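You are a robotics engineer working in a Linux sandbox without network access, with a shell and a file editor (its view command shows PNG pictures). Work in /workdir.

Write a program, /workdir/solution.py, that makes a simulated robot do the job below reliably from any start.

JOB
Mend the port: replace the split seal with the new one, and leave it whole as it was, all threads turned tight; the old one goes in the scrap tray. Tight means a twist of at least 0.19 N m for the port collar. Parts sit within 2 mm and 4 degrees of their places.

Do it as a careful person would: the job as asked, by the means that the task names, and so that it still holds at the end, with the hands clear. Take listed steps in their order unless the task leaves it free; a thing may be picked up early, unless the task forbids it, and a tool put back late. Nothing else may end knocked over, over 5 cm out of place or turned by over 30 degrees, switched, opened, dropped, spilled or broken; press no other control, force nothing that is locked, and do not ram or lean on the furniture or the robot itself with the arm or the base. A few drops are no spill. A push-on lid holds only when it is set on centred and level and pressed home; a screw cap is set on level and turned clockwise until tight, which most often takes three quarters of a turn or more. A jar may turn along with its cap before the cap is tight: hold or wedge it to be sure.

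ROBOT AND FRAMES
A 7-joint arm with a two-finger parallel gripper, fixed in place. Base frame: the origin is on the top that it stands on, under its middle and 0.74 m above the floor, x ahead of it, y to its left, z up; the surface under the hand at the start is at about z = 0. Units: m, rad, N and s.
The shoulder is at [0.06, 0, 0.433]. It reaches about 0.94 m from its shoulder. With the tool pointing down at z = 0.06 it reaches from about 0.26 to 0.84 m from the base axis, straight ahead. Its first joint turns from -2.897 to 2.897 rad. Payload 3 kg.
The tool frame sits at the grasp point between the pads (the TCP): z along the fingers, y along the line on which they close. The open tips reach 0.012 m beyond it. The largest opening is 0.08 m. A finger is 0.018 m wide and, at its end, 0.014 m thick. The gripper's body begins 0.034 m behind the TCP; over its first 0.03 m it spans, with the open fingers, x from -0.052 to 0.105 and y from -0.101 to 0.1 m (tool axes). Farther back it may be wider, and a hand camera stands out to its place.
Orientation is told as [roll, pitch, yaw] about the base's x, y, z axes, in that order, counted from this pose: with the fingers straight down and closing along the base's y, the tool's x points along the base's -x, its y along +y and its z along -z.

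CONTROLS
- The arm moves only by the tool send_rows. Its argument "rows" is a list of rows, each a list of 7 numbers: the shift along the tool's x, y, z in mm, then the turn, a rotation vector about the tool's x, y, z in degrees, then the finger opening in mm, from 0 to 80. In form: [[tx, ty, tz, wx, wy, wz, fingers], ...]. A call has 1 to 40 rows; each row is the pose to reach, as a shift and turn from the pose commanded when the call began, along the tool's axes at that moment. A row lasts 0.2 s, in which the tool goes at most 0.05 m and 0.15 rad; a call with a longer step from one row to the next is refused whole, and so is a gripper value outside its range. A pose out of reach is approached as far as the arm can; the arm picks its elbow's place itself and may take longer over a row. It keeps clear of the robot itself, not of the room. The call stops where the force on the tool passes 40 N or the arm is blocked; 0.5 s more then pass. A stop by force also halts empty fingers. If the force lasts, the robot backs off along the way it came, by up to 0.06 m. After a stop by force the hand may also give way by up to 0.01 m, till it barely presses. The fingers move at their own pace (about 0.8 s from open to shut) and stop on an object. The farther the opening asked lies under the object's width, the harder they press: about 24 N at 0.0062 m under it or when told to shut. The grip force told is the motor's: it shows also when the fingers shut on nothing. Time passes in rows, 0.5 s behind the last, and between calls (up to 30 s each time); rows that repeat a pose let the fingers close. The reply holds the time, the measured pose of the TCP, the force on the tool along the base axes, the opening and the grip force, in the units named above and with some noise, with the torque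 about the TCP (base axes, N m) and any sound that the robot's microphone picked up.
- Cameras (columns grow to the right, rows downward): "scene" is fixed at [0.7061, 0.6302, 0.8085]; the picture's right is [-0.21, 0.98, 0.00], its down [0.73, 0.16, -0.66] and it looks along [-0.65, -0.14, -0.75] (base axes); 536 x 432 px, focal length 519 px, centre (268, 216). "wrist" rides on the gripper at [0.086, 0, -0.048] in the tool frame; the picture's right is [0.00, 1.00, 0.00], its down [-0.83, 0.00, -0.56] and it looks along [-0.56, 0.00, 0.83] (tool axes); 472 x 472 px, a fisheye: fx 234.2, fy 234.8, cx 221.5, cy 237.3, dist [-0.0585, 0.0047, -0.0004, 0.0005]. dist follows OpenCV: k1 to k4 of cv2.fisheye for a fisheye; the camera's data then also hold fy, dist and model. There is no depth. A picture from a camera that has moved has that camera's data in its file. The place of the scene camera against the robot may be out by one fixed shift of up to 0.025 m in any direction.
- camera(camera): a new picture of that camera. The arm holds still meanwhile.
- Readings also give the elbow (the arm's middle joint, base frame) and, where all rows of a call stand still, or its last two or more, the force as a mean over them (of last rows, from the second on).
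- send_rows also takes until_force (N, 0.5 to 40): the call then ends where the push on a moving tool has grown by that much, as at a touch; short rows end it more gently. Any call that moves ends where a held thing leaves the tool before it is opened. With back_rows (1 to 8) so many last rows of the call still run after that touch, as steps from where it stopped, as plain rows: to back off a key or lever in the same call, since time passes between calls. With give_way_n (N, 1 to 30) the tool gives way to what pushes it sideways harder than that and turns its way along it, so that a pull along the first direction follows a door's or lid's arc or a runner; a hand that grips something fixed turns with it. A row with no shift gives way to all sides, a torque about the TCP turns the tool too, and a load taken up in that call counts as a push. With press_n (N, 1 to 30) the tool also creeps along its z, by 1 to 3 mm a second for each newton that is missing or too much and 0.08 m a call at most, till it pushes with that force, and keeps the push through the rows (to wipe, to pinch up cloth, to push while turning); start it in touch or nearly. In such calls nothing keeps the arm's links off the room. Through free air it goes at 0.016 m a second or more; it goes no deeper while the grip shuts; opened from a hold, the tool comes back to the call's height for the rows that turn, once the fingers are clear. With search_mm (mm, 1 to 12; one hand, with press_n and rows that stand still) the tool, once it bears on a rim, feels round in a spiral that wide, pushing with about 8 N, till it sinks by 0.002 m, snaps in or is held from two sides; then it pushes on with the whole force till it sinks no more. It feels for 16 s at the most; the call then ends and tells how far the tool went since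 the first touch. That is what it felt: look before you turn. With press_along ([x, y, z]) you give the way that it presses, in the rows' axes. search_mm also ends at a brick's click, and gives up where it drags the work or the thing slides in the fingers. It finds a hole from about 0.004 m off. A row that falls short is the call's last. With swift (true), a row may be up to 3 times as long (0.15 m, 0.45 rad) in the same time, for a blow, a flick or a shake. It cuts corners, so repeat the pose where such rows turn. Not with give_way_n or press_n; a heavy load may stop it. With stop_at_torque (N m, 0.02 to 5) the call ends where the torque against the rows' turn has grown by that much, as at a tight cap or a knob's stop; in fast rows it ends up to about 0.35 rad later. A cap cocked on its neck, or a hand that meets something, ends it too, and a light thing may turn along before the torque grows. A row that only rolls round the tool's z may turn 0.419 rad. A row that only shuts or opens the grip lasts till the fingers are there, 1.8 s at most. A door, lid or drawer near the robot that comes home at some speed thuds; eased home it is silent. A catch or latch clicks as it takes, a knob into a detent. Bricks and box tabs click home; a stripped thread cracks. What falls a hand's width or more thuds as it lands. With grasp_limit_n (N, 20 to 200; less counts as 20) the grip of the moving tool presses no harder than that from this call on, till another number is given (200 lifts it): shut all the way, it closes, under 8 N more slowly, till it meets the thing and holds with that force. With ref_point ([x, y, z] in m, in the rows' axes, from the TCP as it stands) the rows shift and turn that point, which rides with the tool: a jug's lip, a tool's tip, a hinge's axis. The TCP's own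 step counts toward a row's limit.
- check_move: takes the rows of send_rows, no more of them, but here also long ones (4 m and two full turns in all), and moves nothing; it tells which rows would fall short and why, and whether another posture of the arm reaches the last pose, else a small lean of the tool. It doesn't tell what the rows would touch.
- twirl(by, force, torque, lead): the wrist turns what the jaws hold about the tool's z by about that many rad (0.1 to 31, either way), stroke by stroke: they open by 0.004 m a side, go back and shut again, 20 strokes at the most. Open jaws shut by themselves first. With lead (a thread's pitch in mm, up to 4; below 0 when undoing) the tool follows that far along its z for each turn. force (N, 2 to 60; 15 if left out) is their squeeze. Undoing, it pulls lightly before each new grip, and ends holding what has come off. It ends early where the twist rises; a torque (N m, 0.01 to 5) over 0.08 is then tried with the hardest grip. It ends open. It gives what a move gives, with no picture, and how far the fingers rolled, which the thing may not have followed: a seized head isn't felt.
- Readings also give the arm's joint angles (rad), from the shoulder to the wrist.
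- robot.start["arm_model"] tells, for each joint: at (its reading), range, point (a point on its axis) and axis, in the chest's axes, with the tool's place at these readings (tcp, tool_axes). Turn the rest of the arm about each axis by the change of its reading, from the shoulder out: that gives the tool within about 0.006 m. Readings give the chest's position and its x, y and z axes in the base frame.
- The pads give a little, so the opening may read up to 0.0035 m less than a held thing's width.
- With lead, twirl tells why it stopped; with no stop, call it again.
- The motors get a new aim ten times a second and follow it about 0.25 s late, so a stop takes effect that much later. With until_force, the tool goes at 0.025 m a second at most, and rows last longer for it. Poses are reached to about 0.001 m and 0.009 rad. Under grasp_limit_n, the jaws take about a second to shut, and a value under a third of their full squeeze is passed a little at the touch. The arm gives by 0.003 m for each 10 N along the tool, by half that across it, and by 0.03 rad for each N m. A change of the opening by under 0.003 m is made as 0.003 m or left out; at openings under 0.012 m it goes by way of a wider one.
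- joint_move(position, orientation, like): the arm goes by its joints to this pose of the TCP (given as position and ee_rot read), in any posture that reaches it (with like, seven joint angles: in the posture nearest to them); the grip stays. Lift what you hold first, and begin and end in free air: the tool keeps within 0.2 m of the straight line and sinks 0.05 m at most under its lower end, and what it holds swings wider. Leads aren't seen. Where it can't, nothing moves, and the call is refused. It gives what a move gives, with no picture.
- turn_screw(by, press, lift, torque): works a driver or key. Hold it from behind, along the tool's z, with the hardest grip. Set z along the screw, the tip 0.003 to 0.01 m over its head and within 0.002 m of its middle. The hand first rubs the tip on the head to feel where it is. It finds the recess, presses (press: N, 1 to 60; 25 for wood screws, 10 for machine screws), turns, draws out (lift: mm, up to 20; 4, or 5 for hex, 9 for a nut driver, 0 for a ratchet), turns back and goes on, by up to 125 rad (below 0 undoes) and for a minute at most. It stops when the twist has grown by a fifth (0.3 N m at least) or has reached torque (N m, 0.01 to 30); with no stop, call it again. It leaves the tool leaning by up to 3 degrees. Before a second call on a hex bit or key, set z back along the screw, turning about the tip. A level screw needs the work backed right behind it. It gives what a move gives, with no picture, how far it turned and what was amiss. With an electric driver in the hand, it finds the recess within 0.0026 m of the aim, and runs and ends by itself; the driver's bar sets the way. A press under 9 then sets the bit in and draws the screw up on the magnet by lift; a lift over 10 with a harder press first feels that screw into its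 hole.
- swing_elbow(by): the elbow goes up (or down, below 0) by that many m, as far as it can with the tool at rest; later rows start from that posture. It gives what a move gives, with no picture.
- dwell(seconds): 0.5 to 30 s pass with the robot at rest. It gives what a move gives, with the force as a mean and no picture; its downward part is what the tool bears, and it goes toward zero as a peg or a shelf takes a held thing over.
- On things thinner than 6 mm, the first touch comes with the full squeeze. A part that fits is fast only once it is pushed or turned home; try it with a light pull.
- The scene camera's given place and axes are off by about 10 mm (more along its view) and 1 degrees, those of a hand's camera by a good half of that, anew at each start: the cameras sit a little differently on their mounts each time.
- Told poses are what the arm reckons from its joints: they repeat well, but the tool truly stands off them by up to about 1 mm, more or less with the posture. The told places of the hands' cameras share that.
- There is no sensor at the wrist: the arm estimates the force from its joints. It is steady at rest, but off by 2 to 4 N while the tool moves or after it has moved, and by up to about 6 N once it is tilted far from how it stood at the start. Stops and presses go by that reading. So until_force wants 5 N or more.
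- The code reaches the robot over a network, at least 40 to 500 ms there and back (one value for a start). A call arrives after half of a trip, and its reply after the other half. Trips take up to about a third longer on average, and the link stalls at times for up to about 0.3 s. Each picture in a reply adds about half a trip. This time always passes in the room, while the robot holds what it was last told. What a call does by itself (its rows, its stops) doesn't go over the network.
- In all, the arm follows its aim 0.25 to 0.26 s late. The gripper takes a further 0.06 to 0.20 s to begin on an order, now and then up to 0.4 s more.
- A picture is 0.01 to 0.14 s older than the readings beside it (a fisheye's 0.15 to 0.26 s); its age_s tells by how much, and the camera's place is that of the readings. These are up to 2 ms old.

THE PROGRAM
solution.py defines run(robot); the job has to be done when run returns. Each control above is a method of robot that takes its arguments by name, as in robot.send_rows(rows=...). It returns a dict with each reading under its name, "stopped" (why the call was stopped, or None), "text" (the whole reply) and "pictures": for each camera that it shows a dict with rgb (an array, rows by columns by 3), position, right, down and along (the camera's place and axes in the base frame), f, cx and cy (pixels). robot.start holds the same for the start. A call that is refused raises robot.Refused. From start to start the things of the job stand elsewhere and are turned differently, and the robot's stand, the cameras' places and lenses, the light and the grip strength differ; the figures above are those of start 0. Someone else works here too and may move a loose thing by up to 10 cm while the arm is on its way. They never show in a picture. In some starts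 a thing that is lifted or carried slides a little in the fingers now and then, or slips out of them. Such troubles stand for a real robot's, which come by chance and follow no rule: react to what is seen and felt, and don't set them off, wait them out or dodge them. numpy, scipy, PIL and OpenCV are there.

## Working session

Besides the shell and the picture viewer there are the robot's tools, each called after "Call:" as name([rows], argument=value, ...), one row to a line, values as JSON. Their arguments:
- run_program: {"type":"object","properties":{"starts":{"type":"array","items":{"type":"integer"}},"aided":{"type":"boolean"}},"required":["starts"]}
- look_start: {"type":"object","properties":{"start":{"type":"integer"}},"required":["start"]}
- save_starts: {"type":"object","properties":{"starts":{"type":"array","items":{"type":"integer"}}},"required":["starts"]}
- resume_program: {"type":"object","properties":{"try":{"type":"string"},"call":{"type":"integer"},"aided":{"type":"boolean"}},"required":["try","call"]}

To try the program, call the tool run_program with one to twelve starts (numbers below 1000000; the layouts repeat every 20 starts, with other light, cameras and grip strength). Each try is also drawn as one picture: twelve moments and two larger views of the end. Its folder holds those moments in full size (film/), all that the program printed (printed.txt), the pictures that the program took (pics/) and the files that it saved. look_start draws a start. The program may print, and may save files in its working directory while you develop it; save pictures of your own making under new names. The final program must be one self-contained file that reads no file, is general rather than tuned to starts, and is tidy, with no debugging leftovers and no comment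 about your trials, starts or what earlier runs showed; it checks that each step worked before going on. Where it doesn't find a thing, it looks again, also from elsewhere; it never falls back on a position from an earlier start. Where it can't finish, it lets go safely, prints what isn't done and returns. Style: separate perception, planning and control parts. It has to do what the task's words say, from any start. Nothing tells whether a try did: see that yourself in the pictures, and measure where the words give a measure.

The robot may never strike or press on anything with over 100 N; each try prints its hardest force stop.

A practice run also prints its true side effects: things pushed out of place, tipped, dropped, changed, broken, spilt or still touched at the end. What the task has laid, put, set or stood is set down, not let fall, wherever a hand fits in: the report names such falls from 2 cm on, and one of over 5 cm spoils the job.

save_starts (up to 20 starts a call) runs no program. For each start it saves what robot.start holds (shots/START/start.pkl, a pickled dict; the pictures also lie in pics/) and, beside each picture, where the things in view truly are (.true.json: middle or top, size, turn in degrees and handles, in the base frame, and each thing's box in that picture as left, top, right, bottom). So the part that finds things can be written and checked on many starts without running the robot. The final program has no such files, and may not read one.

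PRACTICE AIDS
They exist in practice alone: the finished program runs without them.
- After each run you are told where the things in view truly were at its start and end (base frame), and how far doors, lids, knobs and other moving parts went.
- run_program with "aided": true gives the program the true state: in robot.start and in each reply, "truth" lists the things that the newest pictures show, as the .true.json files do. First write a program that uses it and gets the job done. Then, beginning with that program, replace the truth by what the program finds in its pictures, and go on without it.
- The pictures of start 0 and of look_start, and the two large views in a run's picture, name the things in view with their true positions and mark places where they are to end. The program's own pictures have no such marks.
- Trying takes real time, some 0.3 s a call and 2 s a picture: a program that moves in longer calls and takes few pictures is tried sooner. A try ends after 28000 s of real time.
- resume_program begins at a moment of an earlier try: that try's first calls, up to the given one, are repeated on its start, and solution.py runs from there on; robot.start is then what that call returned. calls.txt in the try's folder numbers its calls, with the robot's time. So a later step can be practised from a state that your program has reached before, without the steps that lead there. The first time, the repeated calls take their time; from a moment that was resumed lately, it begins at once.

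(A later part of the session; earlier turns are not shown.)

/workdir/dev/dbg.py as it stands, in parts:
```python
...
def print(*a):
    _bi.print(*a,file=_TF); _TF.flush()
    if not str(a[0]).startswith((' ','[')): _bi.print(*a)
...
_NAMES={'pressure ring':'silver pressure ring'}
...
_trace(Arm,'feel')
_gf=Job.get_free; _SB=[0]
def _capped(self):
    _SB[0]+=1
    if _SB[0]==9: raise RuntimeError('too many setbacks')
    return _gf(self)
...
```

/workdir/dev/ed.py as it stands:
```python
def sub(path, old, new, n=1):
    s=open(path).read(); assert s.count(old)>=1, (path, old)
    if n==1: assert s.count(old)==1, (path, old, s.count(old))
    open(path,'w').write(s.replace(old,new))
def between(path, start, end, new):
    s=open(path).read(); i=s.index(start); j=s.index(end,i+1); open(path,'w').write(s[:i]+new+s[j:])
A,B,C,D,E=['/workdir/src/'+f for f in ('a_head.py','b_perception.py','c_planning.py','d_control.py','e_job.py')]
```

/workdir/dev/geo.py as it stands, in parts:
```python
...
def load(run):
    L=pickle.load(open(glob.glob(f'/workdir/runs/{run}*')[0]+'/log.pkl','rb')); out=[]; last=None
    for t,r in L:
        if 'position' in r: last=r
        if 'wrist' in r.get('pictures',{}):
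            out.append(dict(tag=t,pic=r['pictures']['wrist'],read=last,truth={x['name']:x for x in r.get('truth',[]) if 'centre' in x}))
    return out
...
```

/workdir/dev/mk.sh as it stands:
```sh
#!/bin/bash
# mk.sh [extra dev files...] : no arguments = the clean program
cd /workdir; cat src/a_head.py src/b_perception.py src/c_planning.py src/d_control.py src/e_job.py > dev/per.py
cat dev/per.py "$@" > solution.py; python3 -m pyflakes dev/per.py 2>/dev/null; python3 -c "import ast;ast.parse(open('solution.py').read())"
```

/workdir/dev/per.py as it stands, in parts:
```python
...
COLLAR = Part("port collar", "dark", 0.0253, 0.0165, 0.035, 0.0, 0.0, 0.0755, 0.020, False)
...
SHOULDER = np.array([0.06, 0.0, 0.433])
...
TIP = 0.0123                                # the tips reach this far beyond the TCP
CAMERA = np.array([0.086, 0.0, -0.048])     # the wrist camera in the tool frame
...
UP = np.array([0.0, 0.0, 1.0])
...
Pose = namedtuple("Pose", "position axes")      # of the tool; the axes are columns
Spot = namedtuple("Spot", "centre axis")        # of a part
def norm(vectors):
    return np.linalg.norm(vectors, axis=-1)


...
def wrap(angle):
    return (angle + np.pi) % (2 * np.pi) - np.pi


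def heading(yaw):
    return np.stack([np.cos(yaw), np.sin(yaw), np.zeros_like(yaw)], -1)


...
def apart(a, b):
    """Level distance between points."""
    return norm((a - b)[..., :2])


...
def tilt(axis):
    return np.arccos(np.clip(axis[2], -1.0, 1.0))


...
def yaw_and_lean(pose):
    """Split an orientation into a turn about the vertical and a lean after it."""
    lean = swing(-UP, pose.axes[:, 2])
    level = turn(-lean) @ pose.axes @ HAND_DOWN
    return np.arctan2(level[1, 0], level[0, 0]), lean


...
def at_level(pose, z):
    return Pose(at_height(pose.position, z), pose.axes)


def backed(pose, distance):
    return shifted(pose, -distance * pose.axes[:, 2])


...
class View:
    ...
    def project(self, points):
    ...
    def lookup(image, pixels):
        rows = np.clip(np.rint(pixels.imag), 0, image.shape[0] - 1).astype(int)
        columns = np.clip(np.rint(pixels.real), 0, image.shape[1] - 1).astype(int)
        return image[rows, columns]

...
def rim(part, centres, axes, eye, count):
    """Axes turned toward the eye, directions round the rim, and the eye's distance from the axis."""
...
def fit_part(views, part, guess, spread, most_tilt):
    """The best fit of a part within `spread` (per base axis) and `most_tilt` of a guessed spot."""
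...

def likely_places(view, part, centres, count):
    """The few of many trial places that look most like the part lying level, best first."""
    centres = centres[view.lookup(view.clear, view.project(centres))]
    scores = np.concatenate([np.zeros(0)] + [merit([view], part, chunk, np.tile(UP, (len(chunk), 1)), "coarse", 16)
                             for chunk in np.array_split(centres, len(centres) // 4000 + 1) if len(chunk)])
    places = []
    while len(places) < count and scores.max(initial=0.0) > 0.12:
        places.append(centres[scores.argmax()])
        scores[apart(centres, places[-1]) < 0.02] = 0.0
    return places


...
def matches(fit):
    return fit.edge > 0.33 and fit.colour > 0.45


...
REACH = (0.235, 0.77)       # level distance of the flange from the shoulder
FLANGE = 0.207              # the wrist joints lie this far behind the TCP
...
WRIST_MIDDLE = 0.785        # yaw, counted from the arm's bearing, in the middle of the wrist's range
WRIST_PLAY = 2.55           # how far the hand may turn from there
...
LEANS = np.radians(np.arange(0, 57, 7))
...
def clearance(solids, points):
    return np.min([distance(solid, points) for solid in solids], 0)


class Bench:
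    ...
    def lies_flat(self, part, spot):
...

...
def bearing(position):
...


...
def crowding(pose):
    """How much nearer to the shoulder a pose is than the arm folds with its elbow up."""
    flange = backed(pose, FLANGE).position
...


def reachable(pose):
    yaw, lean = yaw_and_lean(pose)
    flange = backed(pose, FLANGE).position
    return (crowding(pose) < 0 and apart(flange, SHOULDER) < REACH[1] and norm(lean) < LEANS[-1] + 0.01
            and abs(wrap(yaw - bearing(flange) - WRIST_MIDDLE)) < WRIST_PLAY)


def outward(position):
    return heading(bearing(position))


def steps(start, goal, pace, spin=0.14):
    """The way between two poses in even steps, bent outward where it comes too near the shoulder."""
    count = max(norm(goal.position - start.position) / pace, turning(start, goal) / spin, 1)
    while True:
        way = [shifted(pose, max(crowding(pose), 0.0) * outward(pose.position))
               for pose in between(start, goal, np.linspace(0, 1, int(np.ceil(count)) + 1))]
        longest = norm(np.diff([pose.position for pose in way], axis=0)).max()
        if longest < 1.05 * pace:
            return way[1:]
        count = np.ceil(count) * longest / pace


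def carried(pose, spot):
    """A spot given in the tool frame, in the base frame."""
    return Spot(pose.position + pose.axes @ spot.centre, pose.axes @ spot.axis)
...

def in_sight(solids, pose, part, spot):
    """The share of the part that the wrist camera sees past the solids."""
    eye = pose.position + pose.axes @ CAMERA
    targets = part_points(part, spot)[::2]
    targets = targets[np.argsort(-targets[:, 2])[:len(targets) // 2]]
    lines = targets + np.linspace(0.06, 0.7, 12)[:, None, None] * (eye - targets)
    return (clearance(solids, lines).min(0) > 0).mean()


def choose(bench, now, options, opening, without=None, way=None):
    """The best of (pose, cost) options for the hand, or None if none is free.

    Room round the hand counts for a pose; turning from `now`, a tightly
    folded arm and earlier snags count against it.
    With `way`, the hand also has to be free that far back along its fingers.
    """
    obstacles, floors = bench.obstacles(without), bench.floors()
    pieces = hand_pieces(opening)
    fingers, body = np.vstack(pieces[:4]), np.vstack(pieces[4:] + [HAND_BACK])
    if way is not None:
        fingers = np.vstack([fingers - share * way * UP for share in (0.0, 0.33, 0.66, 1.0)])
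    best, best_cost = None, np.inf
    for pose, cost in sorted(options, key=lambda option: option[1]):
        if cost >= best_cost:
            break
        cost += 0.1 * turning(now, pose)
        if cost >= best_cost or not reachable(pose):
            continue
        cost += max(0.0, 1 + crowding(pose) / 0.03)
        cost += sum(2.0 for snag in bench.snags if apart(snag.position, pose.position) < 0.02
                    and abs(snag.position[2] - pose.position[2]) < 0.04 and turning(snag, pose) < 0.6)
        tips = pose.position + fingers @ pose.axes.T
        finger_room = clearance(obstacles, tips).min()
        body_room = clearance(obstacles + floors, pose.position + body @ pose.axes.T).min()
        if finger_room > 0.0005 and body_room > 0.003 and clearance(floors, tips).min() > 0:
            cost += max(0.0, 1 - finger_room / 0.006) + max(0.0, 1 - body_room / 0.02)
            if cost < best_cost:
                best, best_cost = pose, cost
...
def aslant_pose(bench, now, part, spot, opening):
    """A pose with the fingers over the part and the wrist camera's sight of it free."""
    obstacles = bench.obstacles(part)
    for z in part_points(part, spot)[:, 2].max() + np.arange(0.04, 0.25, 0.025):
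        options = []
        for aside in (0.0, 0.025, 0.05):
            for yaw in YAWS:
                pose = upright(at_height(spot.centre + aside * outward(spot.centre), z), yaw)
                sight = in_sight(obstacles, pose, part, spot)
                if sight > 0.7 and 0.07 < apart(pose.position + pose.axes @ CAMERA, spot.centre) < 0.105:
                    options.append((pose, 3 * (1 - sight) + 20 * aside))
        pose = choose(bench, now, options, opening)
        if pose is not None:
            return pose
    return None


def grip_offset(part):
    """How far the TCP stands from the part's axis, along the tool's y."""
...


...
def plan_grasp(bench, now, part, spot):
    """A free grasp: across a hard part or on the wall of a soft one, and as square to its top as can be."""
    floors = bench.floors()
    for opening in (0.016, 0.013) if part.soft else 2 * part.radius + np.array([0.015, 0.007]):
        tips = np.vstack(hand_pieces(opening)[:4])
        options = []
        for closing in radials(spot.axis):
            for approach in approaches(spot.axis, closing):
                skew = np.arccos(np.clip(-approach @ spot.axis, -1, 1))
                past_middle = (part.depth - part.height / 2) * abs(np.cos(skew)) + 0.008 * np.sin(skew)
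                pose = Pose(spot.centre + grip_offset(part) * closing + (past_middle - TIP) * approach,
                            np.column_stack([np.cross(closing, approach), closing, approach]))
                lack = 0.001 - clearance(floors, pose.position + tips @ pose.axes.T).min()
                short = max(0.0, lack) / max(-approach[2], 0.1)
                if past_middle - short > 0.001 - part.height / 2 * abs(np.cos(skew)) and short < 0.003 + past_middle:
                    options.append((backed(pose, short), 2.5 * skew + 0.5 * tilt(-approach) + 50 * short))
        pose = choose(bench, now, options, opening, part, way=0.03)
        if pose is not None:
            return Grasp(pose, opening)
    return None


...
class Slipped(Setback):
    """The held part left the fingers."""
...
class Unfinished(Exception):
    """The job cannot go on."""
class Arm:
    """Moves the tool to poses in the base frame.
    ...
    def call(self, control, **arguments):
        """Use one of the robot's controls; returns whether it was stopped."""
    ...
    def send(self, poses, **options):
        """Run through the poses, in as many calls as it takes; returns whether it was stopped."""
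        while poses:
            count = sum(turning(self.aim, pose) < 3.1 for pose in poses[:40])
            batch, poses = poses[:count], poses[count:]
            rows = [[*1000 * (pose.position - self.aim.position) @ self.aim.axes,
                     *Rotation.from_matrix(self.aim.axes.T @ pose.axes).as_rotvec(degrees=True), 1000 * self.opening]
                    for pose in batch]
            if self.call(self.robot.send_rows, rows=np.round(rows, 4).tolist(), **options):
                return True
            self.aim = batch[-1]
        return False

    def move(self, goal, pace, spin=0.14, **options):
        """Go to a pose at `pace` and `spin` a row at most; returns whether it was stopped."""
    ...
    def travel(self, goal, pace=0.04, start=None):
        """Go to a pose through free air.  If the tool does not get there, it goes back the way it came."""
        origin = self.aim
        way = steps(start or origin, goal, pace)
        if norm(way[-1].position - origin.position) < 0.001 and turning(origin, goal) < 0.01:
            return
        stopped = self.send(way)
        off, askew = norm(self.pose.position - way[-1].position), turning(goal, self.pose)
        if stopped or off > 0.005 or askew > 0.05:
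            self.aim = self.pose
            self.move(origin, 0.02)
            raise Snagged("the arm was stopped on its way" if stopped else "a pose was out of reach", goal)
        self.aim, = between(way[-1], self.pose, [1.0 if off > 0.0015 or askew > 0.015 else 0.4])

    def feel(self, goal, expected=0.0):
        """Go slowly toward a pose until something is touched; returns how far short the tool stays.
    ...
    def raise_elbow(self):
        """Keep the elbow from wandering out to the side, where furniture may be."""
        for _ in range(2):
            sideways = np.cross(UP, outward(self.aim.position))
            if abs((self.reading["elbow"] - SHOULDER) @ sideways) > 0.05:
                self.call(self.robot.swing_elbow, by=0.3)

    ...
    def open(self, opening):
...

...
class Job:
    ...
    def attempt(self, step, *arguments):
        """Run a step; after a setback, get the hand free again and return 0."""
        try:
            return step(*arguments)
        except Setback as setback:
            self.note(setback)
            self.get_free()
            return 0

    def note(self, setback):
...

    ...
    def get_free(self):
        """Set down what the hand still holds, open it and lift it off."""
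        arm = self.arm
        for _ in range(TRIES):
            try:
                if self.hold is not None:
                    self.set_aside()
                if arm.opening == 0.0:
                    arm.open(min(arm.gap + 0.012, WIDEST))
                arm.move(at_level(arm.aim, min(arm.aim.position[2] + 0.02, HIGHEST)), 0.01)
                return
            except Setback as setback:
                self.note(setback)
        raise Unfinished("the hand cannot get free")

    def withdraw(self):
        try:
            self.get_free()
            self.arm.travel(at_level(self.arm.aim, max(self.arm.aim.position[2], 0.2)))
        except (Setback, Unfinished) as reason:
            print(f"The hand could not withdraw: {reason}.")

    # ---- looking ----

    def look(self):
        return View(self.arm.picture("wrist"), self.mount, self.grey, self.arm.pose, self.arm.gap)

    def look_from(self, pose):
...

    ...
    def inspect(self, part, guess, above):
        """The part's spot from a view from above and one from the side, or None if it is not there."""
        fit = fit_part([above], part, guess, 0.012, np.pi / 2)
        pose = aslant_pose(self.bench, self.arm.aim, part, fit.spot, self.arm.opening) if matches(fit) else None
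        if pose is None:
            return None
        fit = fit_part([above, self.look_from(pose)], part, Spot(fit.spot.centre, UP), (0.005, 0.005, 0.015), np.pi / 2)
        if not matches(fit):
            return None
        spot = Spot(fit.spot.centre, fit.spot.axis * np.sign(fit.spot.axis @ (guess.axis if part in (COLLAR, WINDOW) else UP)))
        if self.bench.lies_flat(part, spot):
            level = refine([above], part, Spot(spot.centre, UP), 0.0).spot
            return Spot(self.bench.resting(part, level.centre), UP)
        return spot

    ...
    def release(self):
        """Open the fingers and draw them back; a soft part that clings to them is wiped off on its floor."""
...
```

```bash
cd /workdir; cat > /tmp/j.py <<'E'
import pickle,sys,numpy as np
from scipy.spatial.transform import Rotation as R
np.set_printoptions(precision=2,suppress=True,linewidth=200)
L=pickle.load(open(f'/workdir/runs/{sys.argv[1]}/log.pkl','rb'))
HD=np.diag([-1.,1,-1])
for i in range(int(sys.argv[2]),int(sys.argv[3])):
    c,r=L[i]
    if 'position' not in r: continue
    A=R.from_euler('xyz',r['ee_rot']).as_matrix()@HD
    p=np.array(r['position']); o=p-[.06,0,0]; o[2]=0; o/=np.linalg.norm(o); s=np.cross([0,0,1],o)
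    extra=[l for l in r['text'].split('\n') if not l.split(':')[0] in r and 'joints allow' not in l]
    print(i,r['call'][:4],len(r['args'].get('rows',[])),(p*1e3).round(),'z.out %.2f z.side %.2f'%(A[:,2]@o,A[:,2]@s),'q',np.array(r['joint angles']),'F',np.array(r['contact_force']),' '.join(extra)[:160])
E
python3 /tmp/j.py 030_start1 196 230; echo; python3 /tmp/j.py 030_start17 246 272; cp /tmp/j.py dev/joints.py
```

```text
196 send 1 [396. 165.  85.] z.out -0.00 z.side -0.00 q [ 0.5   0.47  0.    2.7   0.17 -0.02 -1.25] F [-0.3  0.3  1.7] 
197 send 10 [371. 181.  85.] z.out 0.33 z.side -0.59 q [ 1.95  1.01 -0.75  2.77  0.33 -0.21 -1.52] F [ 0.8 -0.1 -0.1] 
198 swin 0 [371. 181.  85.] z.out 0.33 z.side -0.58 q [ 1.58  0.92 -0.34  2.55  1.44 -0.43 -2.66] F [1.8 1.2 0.4] 
199 swin 0 [371. 181.  85.] z.out 0.33 z.side -0.58 q [ 1.45  0.89 -0.25  2.54  1.44 -0.53 -2.7 ] F [1.4 0.  0.7] 
200 send 1 [370. 180.  57.] z.out 0.33 z.side -0.59 q [ 1.51  0.99 -0.28  2.51  1.36 -0.48 -2.56] F [0.6 0.5 0.9] 
201 send 2 [376. 177.  50.] z.out 0.34 z.side -0.57 q [ 1.53  1.02 -0.32  2.52  1.26 -0.45 -2.47] F [0.3 0.3 1. ] 
202 send 14 [393. 168.  29.] z.out 0.36 z.side -0.56 q [ 1.53  1.1  -0.38  2.52  1.03 -0.43 -2.24] F [ 0.8 -0.7  1.4] 
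203 send 2 [393. 168.  29.] z.out 0.37 z.side -0.56 q [ 1.54  1.1  -0.38  2.52  1.03 -0.43 -2.24] F [ 1.2 -0.1  1.3] 
204 send 3 [384. 173.  40.] z.out 0.36 z.side -0.57 q [ 1.6   1.07 -0.39  2.55  1.08 -0.4  -2.26] F [ 0.5 -0.3 -1.6] 
205 swin 0 [384. 173.  40.] z.out 0.36 z.side -0.57 q [ 1.5   1.05 -0.31  2.51  1.18 -0.47 -2.41] F [ 1.  -0.5 -0.8] 
206 swin 0 [384. 173.  40.] z.out 0.36 z.side -0.57 q [ 1.36  1.03 -0.22  2.48  1.24 -0.57 -2.53] F [ 0.9 -0.6 -0.3] 
207 send 2 [384. 172.  72.] z.out 0.36 z.side -0.57 q [ 1.52  0.95 -0.34  2.57  1.25 -0.46 -2.51] F [0.7 0.  0.1] 
208 swin 0 [384. 173.  72.] z.out 0.36 z.side -0.57 q [ 1.36  0.92 -0.22  2.54  1.3  -0.57 -2.62] F [ 0.9 -0.8  0.5] 
209 swin 0 [383. 173.  72.] z.out 0.36 z.side -0.57 q [ 1.36  0.92 -0.23  2.54  1.3  -0.57 -2.62] F [ 0.7 -0.6  0.2] 
210 send 12 [387. 167.  73.] z.out 0.35 z.side -0.30 q [ 1.43  0.87 -0.65  2.79 -0.06 -0.57 -1.27] F [ 1.  -0.6  0.1] 
211 send 4 [384. 172.  73.] z.out 0.36 z.side -0.57 q [ 1.89  1.07 -0.78  2.75  0.11 -0.26 -1.36] F [ 0.3 -0.6  0.5] 
212 swin 0 [384. 172.  72.] z.out 0.36 z.side -0.57 q [ 1.41  0.93 -0.26  2.54  1.29 -0.54 -2.6 ] F [ 0.7 -0.1  0.3] 
213 swin 0 [384. 172.  72.] z.out 0.36 z.side -0.57 q [ 1.41  0.93 -0.26  2.54  1.29 -0.54 -2.59] F [ 0.7 -0.3  0.3] 
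214 swin 0 [384. 172.  72.] z.out 0.36 z.side -0.57 q [ 1.41  0.93 -0.26  2.54  1.29 -0.54 -2.59] F [ 0.6 -0.1  0.4] 
215 swin 0 [384. 172.  72.] z.out 0.36 z.side -0.57 q [ 1.41  0.93 -0.26  2.54  1.29 -0.54 -2.59] F [ 0.6 -0.4  0.3] 
216 send 14 [386. 165.  72.] z.out 0.40 z.side -0.38 q [ 1.62  0.99 -0.72  2.8  -0.01 -0.57 -1.07] F [ 1.3 -0.1 -0.5] 
217 swin 0 [386. 165.  72.] z.out 0.40 z.side -0.38 q [ 1.59  0.97 -0.68  2.79  0.07 -0.57 -1.15] F [ 0.8 -0.3 -0.6] 
218 swin 0 [386. 165.  72.] z.out 0.40 z.side -0.38 q [ 1.59  0.97 -0.68  2.79  0.07 -0.57 -1.15] F [ 0.7 -0.3 -0.5] 
219 swin 0 [386. 165.  72.] z.out 0.40 z.side -0.38 q [ 1.59  0.97 -0.68  2.79  0.07 -0.57 -1.15] F [ 0.8 -0.3 -0.6] 
220 swin 0 [386. 165.  72.] z.out 0.40 z.side -0.38 q [ 1.59  0.97 -0.68  2.79  0.07 -0.57 -1.15] F [ 0.7 -0.3 -0.5] 
221 send 11 [386. 165.  73.] z.out 0.41 z.side -0.38 q [ 1.6   0.97 -0.69  2.8   0.06 -0.57 -1.12] F [ 0.4 -0.8 -0.5] 
222 send 1 [386. 164.  72.] z.out 0.40 z.side -0.37 q [ 1.58  0.97 -0.69  2.8   0.04 -0.57 -1.13] F [-0.2 -1.  -0.2] 
223 swin 0 [386. 164.  72.] z.out 0.40 z.side -0.37 q [ 1.55  0.95 -0.65  2.8   0.11 -0.58 -1.2 ] F [ 0.1 -0.5 -0.6] 
224 swin 0 [386. 164.  72.] z.out 0.40 z.side -0.37 q [ 1.55  0.95 -0.65  2.8   0.11 -0.58 -1.2 ] F [ 0.1 -0.6 -0.4] 
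225 swin 0 [386. 164.  72.] z.out 0.40 z.side -0.37 q [ 1.55  0.95 -0.65  2.8   0.11 -0.58 -1.2 ] F [ 0.2 -0.5 -0.5] 
226 swin 0 [386. 164.  72.] z.out 0.40 z.side -0.37 q [ 1.55  0.95 -0.65  2.8   0.11 -0.58 -1.2 ] F [ 0.1 -0.5 -0.5] 
227 send 9 [386. 164.  73.] z.out 0.39 z.side -0.37 q [ 1.56  0.95 -0.67  2.8   0.06 -0.57 -1.16] F [ 0.4 -0.6 -0.6] 
228 send 1 [386. 165.  73.] z.out 0.40 z.side -0.37 q [ 1.57  0.96 -0.67  2.8   0.07 -0.57 -1.16] F [ 0.3 -1.  -0.3] 
229 swin 0 [386. 165.  73.] z.out 0.40 z.side -0.37 q [ 1.57  0.96 -0.67  2.8   0.07 -0.57 -1.16] F [ 0.3 -0.9 -0.2] 

246 send 4 [ 54. 488. 103.] z.out -0.29 z.side -0.43 q [ 1.83  0.64 -0.14  2.1  -0.44  0.83  0.04] F [-0.4 -1.  -0.1] 
247 swin 0 [ 53. 488. 102.] z.out -0.29 z.side -0.43 q [ 1.83  0.64 -0.14  2.1  -0.44  0.83  0.04] F [-0.3 -1.6  0.1] 
248 swin 0 [ 53. 488. 103.] z.out -0.29 z.side -0.43 q [ 1.83  0.64 -0.14  2.1  -0.44  0.83  0.04] F [-0.3 -1.6  0.1] 
249 send 1 [ 52. 488.  69.] z.out -0.30 z.side -0.43 q [ 1.83  0.73 -0.13  2.06 -0.44  0.8   0.07] F [-0.1 -0.2  0.5] 
250 send 2 [ 57. 486.  60.] z.out -0.30 z.side -0.43 q [ 1.82  0.74 -0.13  2.06 -0.45  0.78  0.07] F [-1.4  0.5  0.7] 
251 send 15 [ 70. 476.  36.] z.out -0.28 z.side -0.44 q [ 1.81  0.79 -0.15  2.07 -0.47  0.72  0.08] F [-1.2  0.4  1.1] 
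252 send 2 [ 70. 476.  36.] z.out -0.28 z.side -0.44 q [ 1.81  0.79 -0.15  2.07 -0.47  0.72  0.08] F [-0.9 -0.1  1.3] 
253 send 3 [ 63. 481.  49.] z.out -0.29 z.side -0.43 q [ 1.81  0.76 -0.14  2.07 -0.46  0.75  0.08] F [-0.3 -0.6 -0.8] 
254 swin 0 [ 63. 481.  49.] z.out -0.29 z.side -0.43 q [ 1.81  0.76 -0.14  2.07 -0.46  0.75  0.08] F [-0.2 -0.7 -0.8] 
255 swin 0 [ 63. 481.  49.] z.out -0.29 z.side -0.43 q [ 1.81  0.76 -0.14  2.07 -0.46  0.75  0.08] F [-0.2 -0.7 -0.9] 
256 send 2 [ 63. 481.  75.] z.out -0.29 z.side -0.43 q [ 1.81  0.69 -0.13  2.1  -0.46  0.78  0.07] F [ 0.1 -0.7 -1.6] 
257 swin 0 [ 63. 481.  75.] z.out -0.29 z.side -0.43 q [ 1.81  0.69 -0.13  2.1  -0.46  0.78  0.07] F [ 0.2 -0.6 -1.4] 
258 swin 0 [ 63. 481.  75.] z.out -0.29 z.side -0.43 q [ 1.81  0.69 -0.13  2.1  -0.46  0.78  0.07] F [ 0.2 -0.6 -1.4] 
259 send 8 [ 75. 483.  76.] z.out 0.45 z.side 0.14 q [ 1.29  0.75  0.12  2.51 -0.24 -0.57 -0.23] F [ 1.3 -0.3  0. ] 
260 swin 0 [ 75. 483.  75.] z.out 0.45 z.side 0.14 q [ 1.3   0.75  0.12  2.51 -0.24 -0.57 -0.23] F [0.6 0.1 0.2] 
261 swin 0 [ 75. 483.  75.] z.out 0.45 z.side 0.14 q [ 1.3   0.75  0.12  2.51 -0.24 -0.57 -0.23] F [0.6 0.1 0.2] 
262 send 1 [ 75. 483.  71.] z.out 0.45 z.side 0.14 q [ 1.26  0.77  0.16  2.5  -0.19 -0.57 -0.29] F [ 2.  -0.7  1.7] 
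263 send 21 [ 75. 483.  61.] z.out 0.45 z.side 0.14 q [ 1.17  0.82  0.28  2.49 -0.07 -0.58 -0.46] F [ 1.2 -0.6  0.8] 
264 swin 0 [ 75. 483.  61.] z.out 0.45 z.side 0.14 q [ 1.16  0.82  0.28  2.49 -0.07 -0.58 -0.46] F [ 1.2 -0.6  0.6] 
265 swin 0 [ 75. 483.  61.] z.out 0.45 z.side 0.14 q [ 1.16  0.82  0.28  2.49 -0.07 -0.58 -0.46] F [ 1.1 -0.7  0.6] 
266 send 2 [ 75. 483. 103.] z.out 0.44 z.side 0.14 q [ 1.14  0.67  0.31  2.57 -0.06 -0.5  -0.43] F [0.7 1.2 0.5] 
267 send 4 [ 75. 484.  60.] z.out 0.45 z.side 0.14 q [ 1.16  0.82  0.28  2.48 -0.07 -0.57 -0.46] F [0.5 0.2 2.7] 
268 swin 0 [ 75. 483.  60.] z.out 0.45 z.side 0.14 q [ 1.16  0.82  0.28  2.49 -0.07 -0.57 -0.46] F [0.5 0.2 2.7] 
269 swin 0 [ 75. 483.  60.] z.out 0.45 z.side 0.14 q [ 1.16  0.82  0.28  2.49 -0.07 -0.57 -0.46] F [0.5 0.2 2.7] 
270 send 2 [ 75. 483. 102.] z.out 0.45 z.side 0.14 q [ 1.13  0.68  0.31  2.56 -0.07 -0.51 -0.43] F [ 1.5  0.  -0.8] 
271 send 4 [ 76. 484.  56.] z.out 0.44 z.side 0.15 q [ 1.14  0.84  0.3   2.48 -0.06 -0.57 -0.48] F [ 1.3 -0.4  1. ] 
```

```bash
cd /workdir; grep -n -A200 "ROUND port collar 0" runs/030_start1/trace.txt | grep -E "inspect|plan_|hold|laid|fit_part|search" | grep -v "y[0-9.-]* l[23][58]" | cut -c1-170 | head -50; cat dev/show.py | head -30
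```

```text
75-  [c195 p28] plan_grasp port collar -> [392.3 167.7  29.3] y2.62 l42 | T [396. 165.  26.] t0
78-  hold Spot(centre=array([-0.,  0.,  0.]), axis=array([-0.7, -0. ,  0.7]))
119-    [c298 p29] fit_part port collar -> [398.4 137.1  34.7] t86.4 e0.73 c0.90 | T [400. 136.  34.] t90
120-    [c302 p30] fit_part port collar -> [398.8 137.   32.7] t86.2 e0.59 c1.00 | T [400. 136.  34.] t90
121-  [c302 p30] inspect port collar -> [398.8 137.   32.7] t86.2 | T [400. 136.  34.] t90
125-  [c302 p30] plan_grasp port collar -> [395.6 137.9  36.4] y2.87 l42 | T [400. 136.  34.] t90
128-  hold Spot(centre=array([-0.,  0.,  0.]), axis=array([-0.7,  0. , -0.7]))
132-  laid [406.7 190.8  34.4] t16.3
133-    [c327 p31] fit_part port collar -> [398.6 182.3  26.1] t14.1 e0.65 c1.00 | T [400. 184.  26.] t180
134-    [c331 p32] fit_part port collar -> [399.9 184.8  25.5] t0.1 e0.65 c1.00 | T [400. 184.  26.] t180
135-  [c331 p32] inspect port collar -> [399.9 184.8  25.5] t0.0 | T [400. 184.  26.] t180
138-    [c336 p33] fit_part port window -> [607.3 115.1  15.4] t6.2 e0.87 c1.00 | T [608. 115.  15.] t0
139-    [c340 p34] fit_part port window -> [607.2 115.2  15.4] t1.0 e0.77 c1.00 | T [608. 115.  15.] t0
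140-  [c340 p34] inspect port window -> [607.2 115.2  15.5] t0.0 | T [608. 115.  15.] t0
143-  [c340 p34] plan_grasp port window -> [607.2 107.4  24.2] y-1.57 l42 | T [608. 115.  15.] t0
146-  hold Spot(centre=array([0., 0., 0.]), axis=array([-0.7,  0. ,  0.7]))
150-  laid [620.7 153.2  27.7] t103.2
151-    [c368 p35] fit_part port window -> [619.5 171.3  15.7] t33.4 e0.57 c1.00 | T [620. 172.  15.] t0
152-    [c374 p36] fit_part port window -> [619.3 172.   15.5] t0.4 e0.76 c1.00 | T [620. 172.  15.] t0
153-  [c374 p36] inspect port window -> [619.3 172.   15.5] t179.6 | T [620. 172.  15.] t0
157-  [c374 p36] plan_grasp port window -> [622.6 171.7  24. ] y-0.08 l21 | T [620. 172.  15.] t0
160-  hold Spot(centre=array([ 0., -0.,  0.]), axis=array([-0.4, -0. ,  0.9]))
164-  laid [620.1 152.8  26.5] t124.1
165-    [c403 p37] fit_part port window -> [625.6 162.8  15.6] t178.5 e0.87 c1.00 | T [626. 162.  15.] t0
166-    [c412 p38] fit_part port window -> [625.7 162.8  15.1] t1.1 e0.75 c1.00 | T [626. 162.  15.] t0
167-  [c412 p38] inspect port window -> [625.7 162.8  15.1] t178.9 | T [626. 162.  15.] t0
import sys, cv2, numpy as np, glob, pickle
# usage: show.py run idx,idx,... [scale] [crop x0,y0,x1,y1 | -] [cols] [gamma]
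run=sys.argv[1]; idx=sys.argv[2].split(','); sc=float(sys.argv[3]) if len(sys.argv)>3 else 1
crop=[int(v) for v in sys.argv[4].split(',')] if len(sys.argv)>4 and sys.argv[4]!='-' else None
cols=int(sys.argv[5]) if len(sys.argv)>5 else 3
gam=float(sys.argv[6]) if len(sys.argv)>6 else 1
d=glob.glob(f'runs/{run}*')[0]
L=pickle.load(open(d+'/log.pkl','rb'))
P=[r['pictures'] for t,r in L if r.get('pictures')]
ims=[]
for i in idx:
    p=P[int(i)]; im=(p.get('wrist') or p['scene'])['rgb'][:,:,::-1].copy()
    if im.shape[:2]!=(472,472):
        im=cv2.resize(im,(472,380)); im=np.vstack([im,np.zeros((92,472,3),np.uint8)])
    if crop: im=im[crop[1]:crop[3],crop[0]:crop[2]]
    im=cv2.resize(im,None,fx=sc,fy=sc,interpolation=cv2.INTER_CUBIC if sc>1 else cv2.INTER_AREA)
    im=(255*(im/255)**gam).astype(np.uint8)
    cv2.putText(im,str(i),(5,20),0,0.7,(0,255,255),2)
    ims.append(im)
while len(ims)%cols and len(ims)>cols: ims.append(np.zeros_like(ims[0]))
cv2.imwrite('dev/v.png',np.vstack([np.hstack(ims[r:r+cols]) for r in range(0,len(ims),cols)]))
```

```bash
cd /workdir; python3 dev/show.py 030_start1 29,31,27,30,32,28 2 120,150,330,410 3 0.7; cp dev/v.png dev/v1.png;  python3 dev/show.py 030_start1 17,18,33,34 2 120,150,330,410 4 0.7
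```

```text
Traceback (most recent call last):
  File "/workdir/dev/show.py", line 12, in <module>
    p=P[int(i)]; im=(p.get('wrist') or p['scene'])['rgb'][:,:,::-1].copy()
      ~^^^^^^^^
IndexError: list index out of range
```

View /workdir/dev/v1.png

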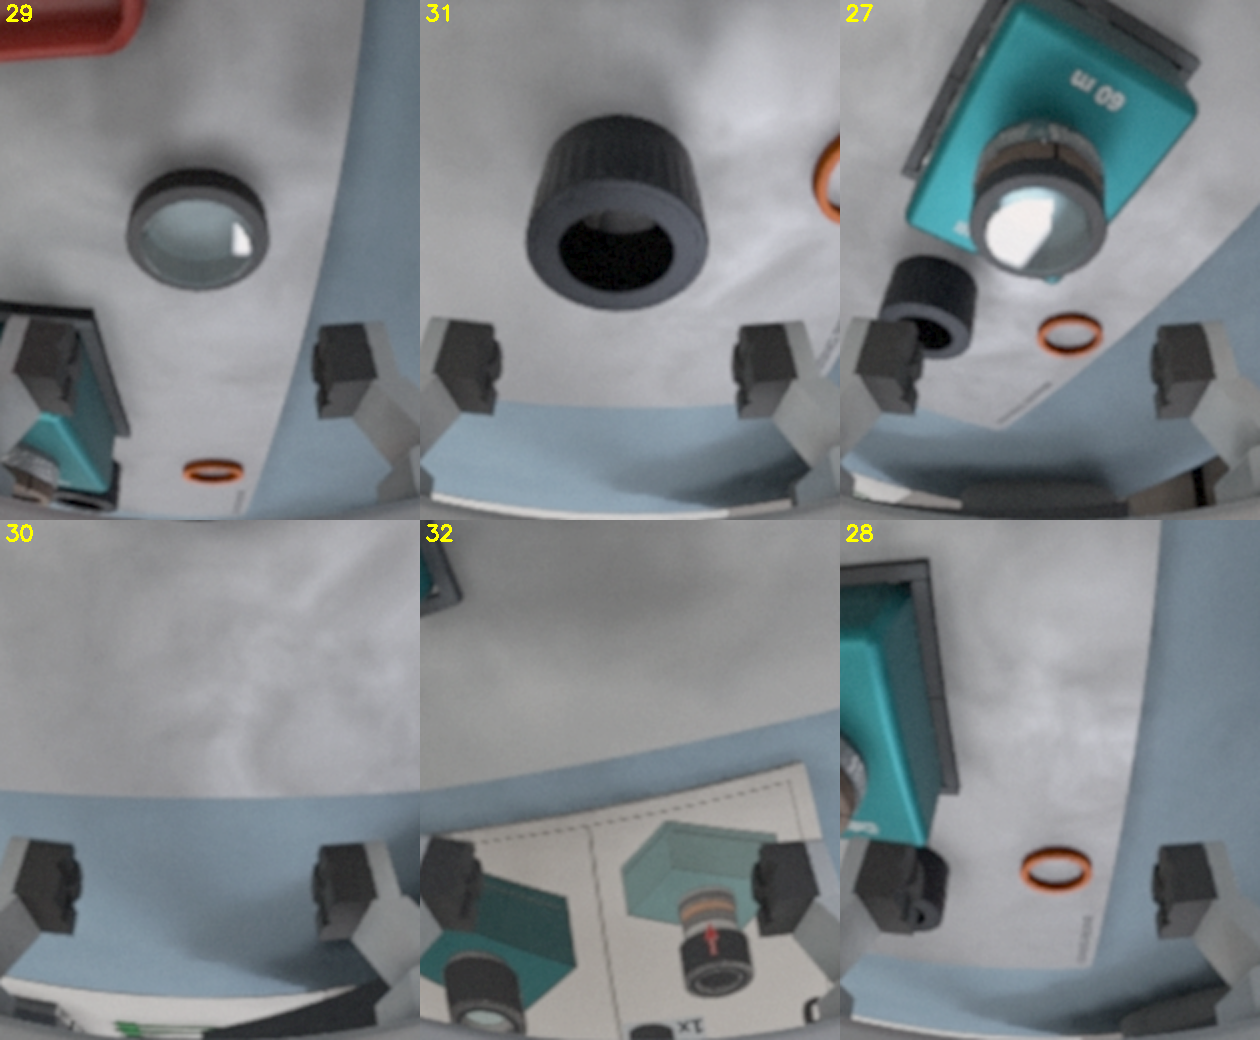

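View /workdir/dev/v.png

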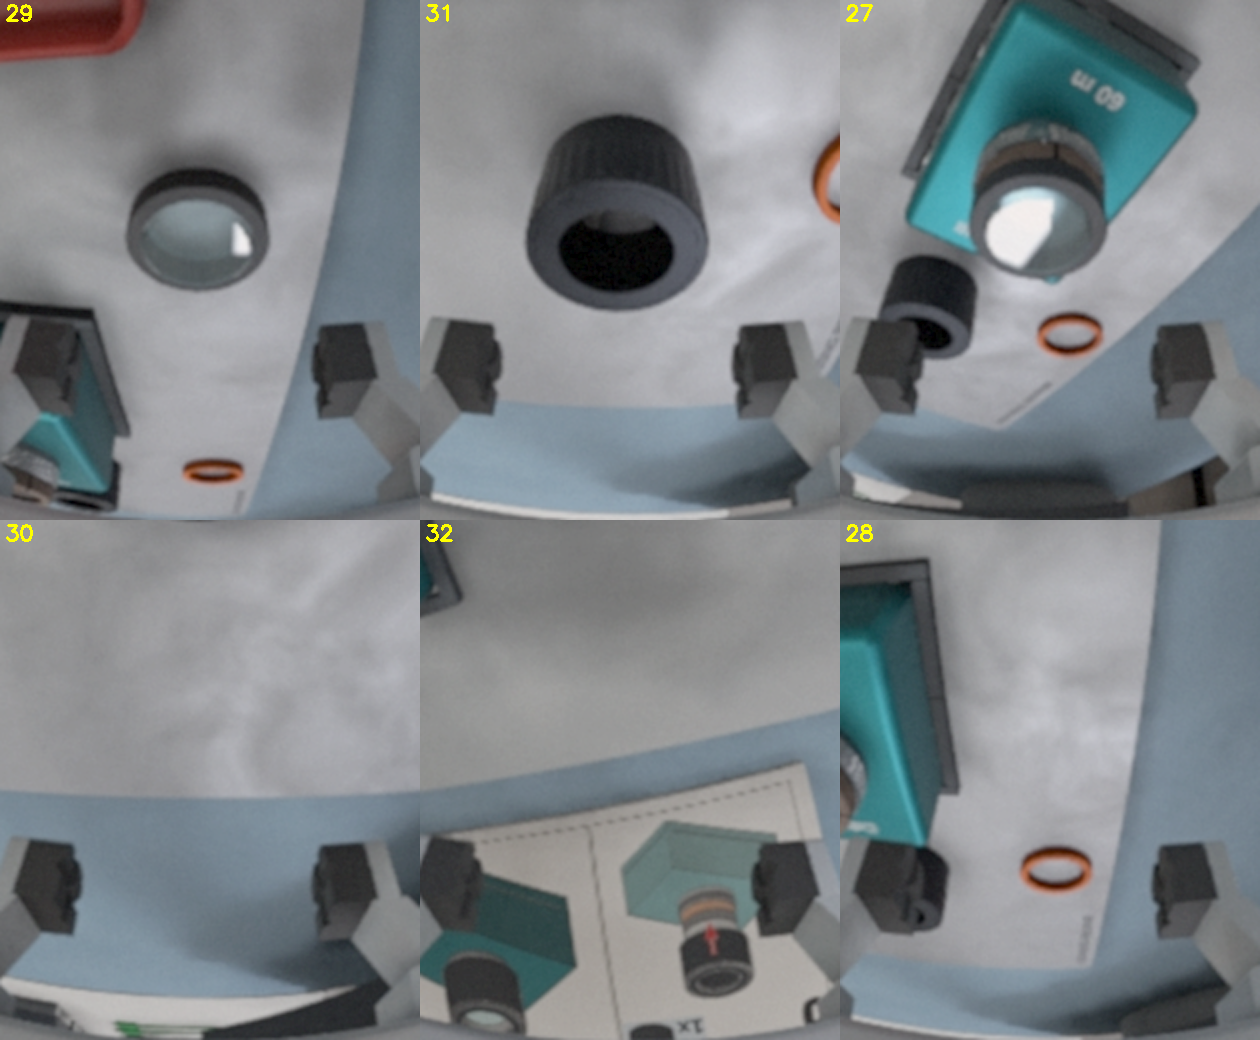

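```bash
cd /workdir; sed -i "s|d=glob.glob(f'runs/{run}\*')\[0\]|d=sorted(glob.glob(f'runs/{run}*'))[0]|" dev/show.py; python3 dev/show.py 030_start1 29,31,17 2 120,10,330,200 3 0.7; cp dev/v.png dev/v1.png;  python3 dev/show.py 030_start1 30,32,18 2 120,160,330,350 3 0.7; python3 -c "
import cv2,numpy as np
cv2.imwrite('dev/v.png',np.vstack([cv2.imread('dev/v1.png'),cv2.imread('dev/v.png')]))"
```

```text
(no output)
```

View /workdir/dev/v.png

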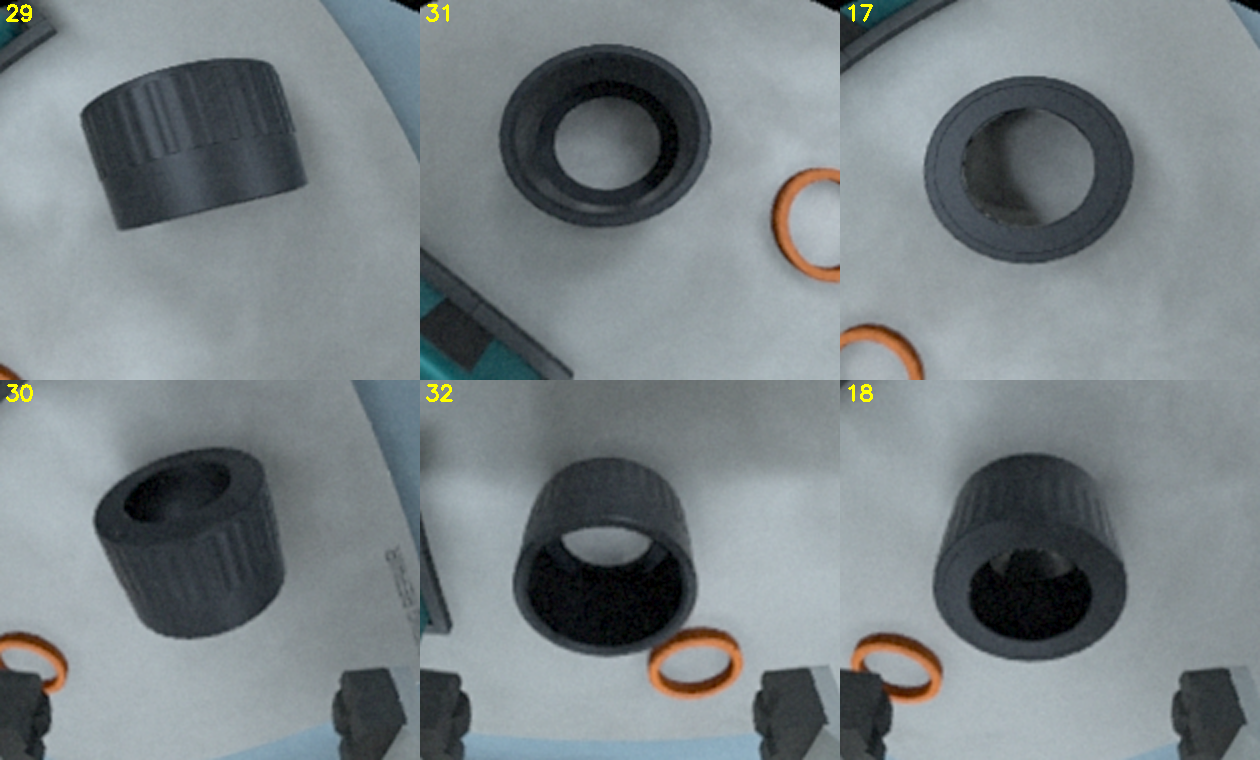

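```bash
cd /workdir
PYTHONPATH=dev python3 - <<'EOF'
from ed import *
sub(B,'''def likely_places(''','''def top_axis(view, part, spot):
    """The part's axis, pointing to its top.  Only the collar's ends differ: a flat lip and a wide mouth."""
    if part != COLLAR:
        return spot.axis if spot.axis[2] > 0 else -spot.axis
    axes, radial, _ = rim(part, spot.centre[None], spot.axis[None], view.eye, 24)
    face = spot.centre + axes[0] * part.height / 2
    inner, outer = (view.lookup(view.tones, view.project(face + radius * radial[0]))[:, 0]
                    for radius in (part.bore + 0.0025, part.radius - 0.0018))
    return axes[0, 0] if np.median(abs(inner - outer)) < 0.25 else -axes[0, 0]


def likely_places(''')
between(E,"        fit = fit_part([above, self.look_from(pose)]","        if self.bench.lies_flat(part, spot):",'''        aslant = self.look_from(pose)
        fit = fit_part([above, aslant], part, Spot(fit.spot.centre, UP), (0.005, 0.005, 0.015), np.pi / 2)
        if not matches(fit):
            return None
        spot = Spot(fit.spot.centre, top_axis(aslant, part, fit.spot))
''')
sub(C,'''                sight = in_sight(obstacles, pose, part, spot)
                if sight > 0.7 and 0.07 < apart(pose.position + pose.axes @ CAMERA, spot.centre) < 0.105:
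                    options.append((pose, 3 * (1 - sight) + 20 * aside))
''','''                eye = pose.position + pose.axes @ CAMERA
                sight = in_sight(obstacles, eye, part, spot)
                facing = abs(heading(yaw) @ spot.axis) if tilt(spot.axis * np.sign(spot.axis[2])) > 1 else 1.0
                if sight > 0.7 and 0.07 < apart(eye, spot.centre) < 0.105:
                    options.append((pose, 3 * (1 - sight) + 2 * (1 - facing) + 20 * aside))
''')
sub(C,'''def in_sight(solids, pose, part, spot):
    """The share of the part that the wrist camera sees past the solids."""
    eye = pose.position + pose.axes @ CAMERA
''','''def in_sight(solids, eye, part, spot):
    """The share of the part's upper half that can be seen past the solids."""
''')
sub(C,'''    """A pose with the fingers over the part and the wrist camera's sight of it free."""''','''    """A pose with the fingers over the part and the wrist camera's sight of one of its ends free."""''')
sub(C,"facing = abs(heading(yaw) @ spot.axis) if tilt(spot.axis * np.sign(spot.axis[2])) > 1 else 1.0","facing = max(abs(heading(yaw) @ spot.axis), abs(spot.axis[2]))")
between(C,"def reachable(","def steps(",'''def outward(position):
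    return heading(bearing(position))


def sideways(position):
    return np.cross(UP, outward(position))


def reachable(pose):
    """Whether the arm gets to a pose; its wrist hardly lets the fingers point away from the base."""
    yaw, lean = yaw_and_lean(pose)
    flange = backed(pose, FLANGE).position
    return (crowding(pose) < 0 and apart(flange, SHOULDER) < REACH[1]
            and norm(lean) < LEANS[-1] + 0.01 and pose.axes[:, 2] @ outward(flange) < 0.15
            and abs(wrap(yaw - bearing(flange) - WRIST_MIDDLE)) < WRIST_PLAY)


''')
sub(C,'''        cost += max(0.0, 1 + crowding(pose) / 0.03)
''','''        cost += max(0.0, 1 + crowding(pose) / 0.03) + abs(pose.axes[:, 2] @ sideways(pose.position))
''')
sub(C,'''    folded arm and earlier snags count against it.''','''    folded arm, a sideways lean and earlier snags count against it.''')
sub(D,'''            sideways = np.cross(UP, outward(self.aim.position))
            if abs((self.reading["elbow"] - SHOULDER) @ sideways) > 0.05:''','''            if abs((self.reading["elbow"] - SHOULDER) @ sideways(self.aim.position)) > 0.05:''')
sub(D,'''        stopped = self.send(way)
''','''        stopped = self.send(steps(origin, way[0], 0.048) + way[1:])
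''')
between(C,"                skew = np.arccos(","        pose = choose(bench, now, options, opening, part",'''                axes = np.column_stack([np.cross(closing, approach), closing, approach])
                camera_side, _, against = spot.axis @ axes
                skew = np.arccos(np.clip(-against, -1, 1))
                past_middle = (part.depth - part.height / 2) * abs(against) + 0.008 * np.sin(skew)
                pose = Pose(spot.centre + grip_offset(part) * closing + (past_middle - TIP) * approach, axes)
                lack = 0.001 - clearance(floors, pose.position + tips @ axes.T).min()
                short = max(0.0, lack) / max(-approach[2], 0.1)
                # The hand can lean farther with its camera up, to set the part upright again.
                left_over = max(0.0, skew - LEANS[-2 if camera_side > 0 else 4])
                if short < 0.003 + 0.005 * np.sin(skew):
                    options.append((backed(pose, short), 1.5 * skew + 2 * left_over + 100 * short))
''')
sub(E,'''    def withdraw(self):
        try:
            self.get_free()
            self.arm.travel(at_level(self.arm.aim, max(self.arm.aim.position[2], 0.2)))
        except (Setback, Unfinished) as reason:
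            print(f"The hand could not withdraw: {reason}.")
''','''    def withdraw(self):
        """End with the hand empty and clear; what cannot be set aside is set down on the spot."""
        arm = self.arm
        try:
            if not self.get_free() and self.hold is not None:
                arm.feel(at_level(arm.aim, TIP))
                self.release()
            arm.travel(at_level(arm.aim, max(arm.aim.position[2], 0.2)))
        except Setback as reason:
            print(f"The hand could not withdraw: {reason}.")
''')
sub(E,'''        """Set down what the hand still holds, open it and lift it off."""''','''        """Set down what the hand still holds, open it and lift it off; returns whether that worked."""''')
sub(E,'''                return
            except Setback as setback:
                self.note(setback)
        raise Unfinished("the hand cannot get free")
''','''                return True
            except Setback as setback:
                self.note(setback)
        return False
''')
sub(E,'''            self.get_free()
            return 0
''','''            if not self.get_free():
                raise Unfinished("the hand cannot get free") from setback
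            return 0
''')
EOF
dev/mk.sh; cat > dev/endtest.py <<'E'
import sys,pickle,re,numpy as np
sys.path.insert(0,'dev'); from per import *
import held
for run in sys.argv[1:]:
    print(run)
E
sed -n 1,40p dev/held.py
```

```text
# held.py RUN... : in-hand checks against the truth
import sys; sys.path.insert(0,'dev')
import numpy as np, per as S, geo, ov, pickle, glob, re
from scipy.spatial.transform import Rotation as Rot
np.set_printoptions(precision=1,suppress=True,linewidth=200)
def tool(r): return S.Pose(np.array(r['position']),Rot.from_euler('xyz',r['ee_rot']).as_matrix()@S.HAND_DOWN)
def setup(run):
    d=glob.glob('runs/'+run+'*')[0]; t=open((glob.glob(d+'/trace.txt')+[d+'/printed.txt'])[0]).read()
    m=np.array([float(v) for v in re.findall(r'calibrate  -> \[([^\]]*)\]',t)[-1].split()])/1e3
    P=geo.load(run); port=np.array([float(v) for v in re.findall(r'calibrate  -> \[[^\]]*\] \[([^\]]*)\]',t)[-1].split()])/1e3
    v=[p for p in P if 'get_bearings' in p['tag']][0]
    grey=S.board_grey(S.View(v['pic']),port)
    return P,m,grey,port
PARTS={'port collar':S.COLLAR,'silver pressure ring':S.RING,'port window':S.WINDOW,'new seal':S.NEW_SEAL,'split seal':S.SPLIT_SEAL}
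if __name__=='__main__':
  ims=[]
  for run in sys.argv[1:]:
    P,m,grey,port=setup(run)
    for i,p in enumerate(P):
        if not p['tag'].endswith('put_on_port'): continue
        T=tool(p['read']); name=re.search(r'fit:([^/]*)',p['tag']).group(1); name={'pressure ring':'silver pressure ring'}.get(name,name); part=PARTS[name]
        v=S.View(p['pic'],m,grey,T,p['read']['finger_gap']); t=p['truth'].get(name)
        e=S.carried(T,S.Spot(np.array([0,-S.grip_offset(part),S.TIP-part.depth+part.height/2]),-S.UP))
        f=S.refine([v],part,e)
        print(run,i,name,'exp',(e.centre-T.position)@T.axes*1e3,'fit',(f.spot.centre-T.position)@T.axes*1e3,f.spot.axis@T.axes*57.3,'e%.2f c%.2f'%(f.edge,f.colour),'T',t and ((np.array(t['centre'])-T.position)@T.axes*1e3,t.get('tilt')))
        ims+=[ov.overlay(S,v,part,e,label='exp'),ov.overlay(S,v,part,f.spot,label='fit')]
  ov.sheet(ims,4)
```

```bash
cd /workdir; rm dev/endtest.py; sed -i 's/if _SB\[0\]==9: raise/if _SB[0]==_CAP[0]: raise/; s/_gf=Job.get_free; _SB=\[0\]/_gf=Job.get_free; _SB=[0]; _CAP=[12]/' dev/dbg.py
cat > dev/drop.py <<'E'

# ---- provoked drops ----
_CAP[0]=30
_JOB=[None]; _DROPS={}; _RNG=[None]; _INGO=[False]
_go=Job.go
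def _go2(self,goal):
    _JOB[0]=self
    if _RNG[0] is None: _RNG[0]=np.random.default_rng(int(self.arm.robot.start['pictures']['wrist']['rgb'].sum()))
    _INGO[0]=True
    try: _go(self,goal)
    finally: _INGO[0]=False
Job.go=_go2
_send=Arm.send
def _send2(self,poses,**o):
    job=_JOB[0]
    if _INGO[0] and job.hold is not None and not o and len(poses)>=2:
        part=job.hold.part
        if _DROPS.get(part,0)<2 and _RNG[0].random()<(0.35 if part==COLLAR else 0.2):
            _DROPS[part]=_DROPS.get(part,0)+1
            k=int(_RNG[0].integers(0,len(poses)-1)); batch=poses[:k+3]
            rows=[[*1000*(p.position-self.aim.position)@self.aim.axes,*Rotation.from_matrix(self.aim.axes.T@p.axes).as_rotvec(degrees=True),0 if i<k else 1000*min(job.hold.opening+0.008,0.08)] for i,p in enumerate(batch)]
            self.call(self.robot.send_rows,rows=np.round(rows,4).tolist()); self.aim=self.pose; self.opening=min(job.hold.opening+0.008,0.08)
            t=_T.get(_NAMES.get(part.name,part.name),{})
            print('  DROP',part.name,'from',batch[min(k+1,len(batch)-1)].position*1e3)
            raise Slipped('provoked '+part.name)
    return _send(self,poses,**o)
Arm.send=_send2
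_note=Job.note
def _note2(self,s):
    if 'provoked' in str(s): print(' note',s)
    else: _note(self,s)
Job.note=_note2
E
dev/mk.sh dev/dbg.py dev/drop.py
```

```text
(no output)
```

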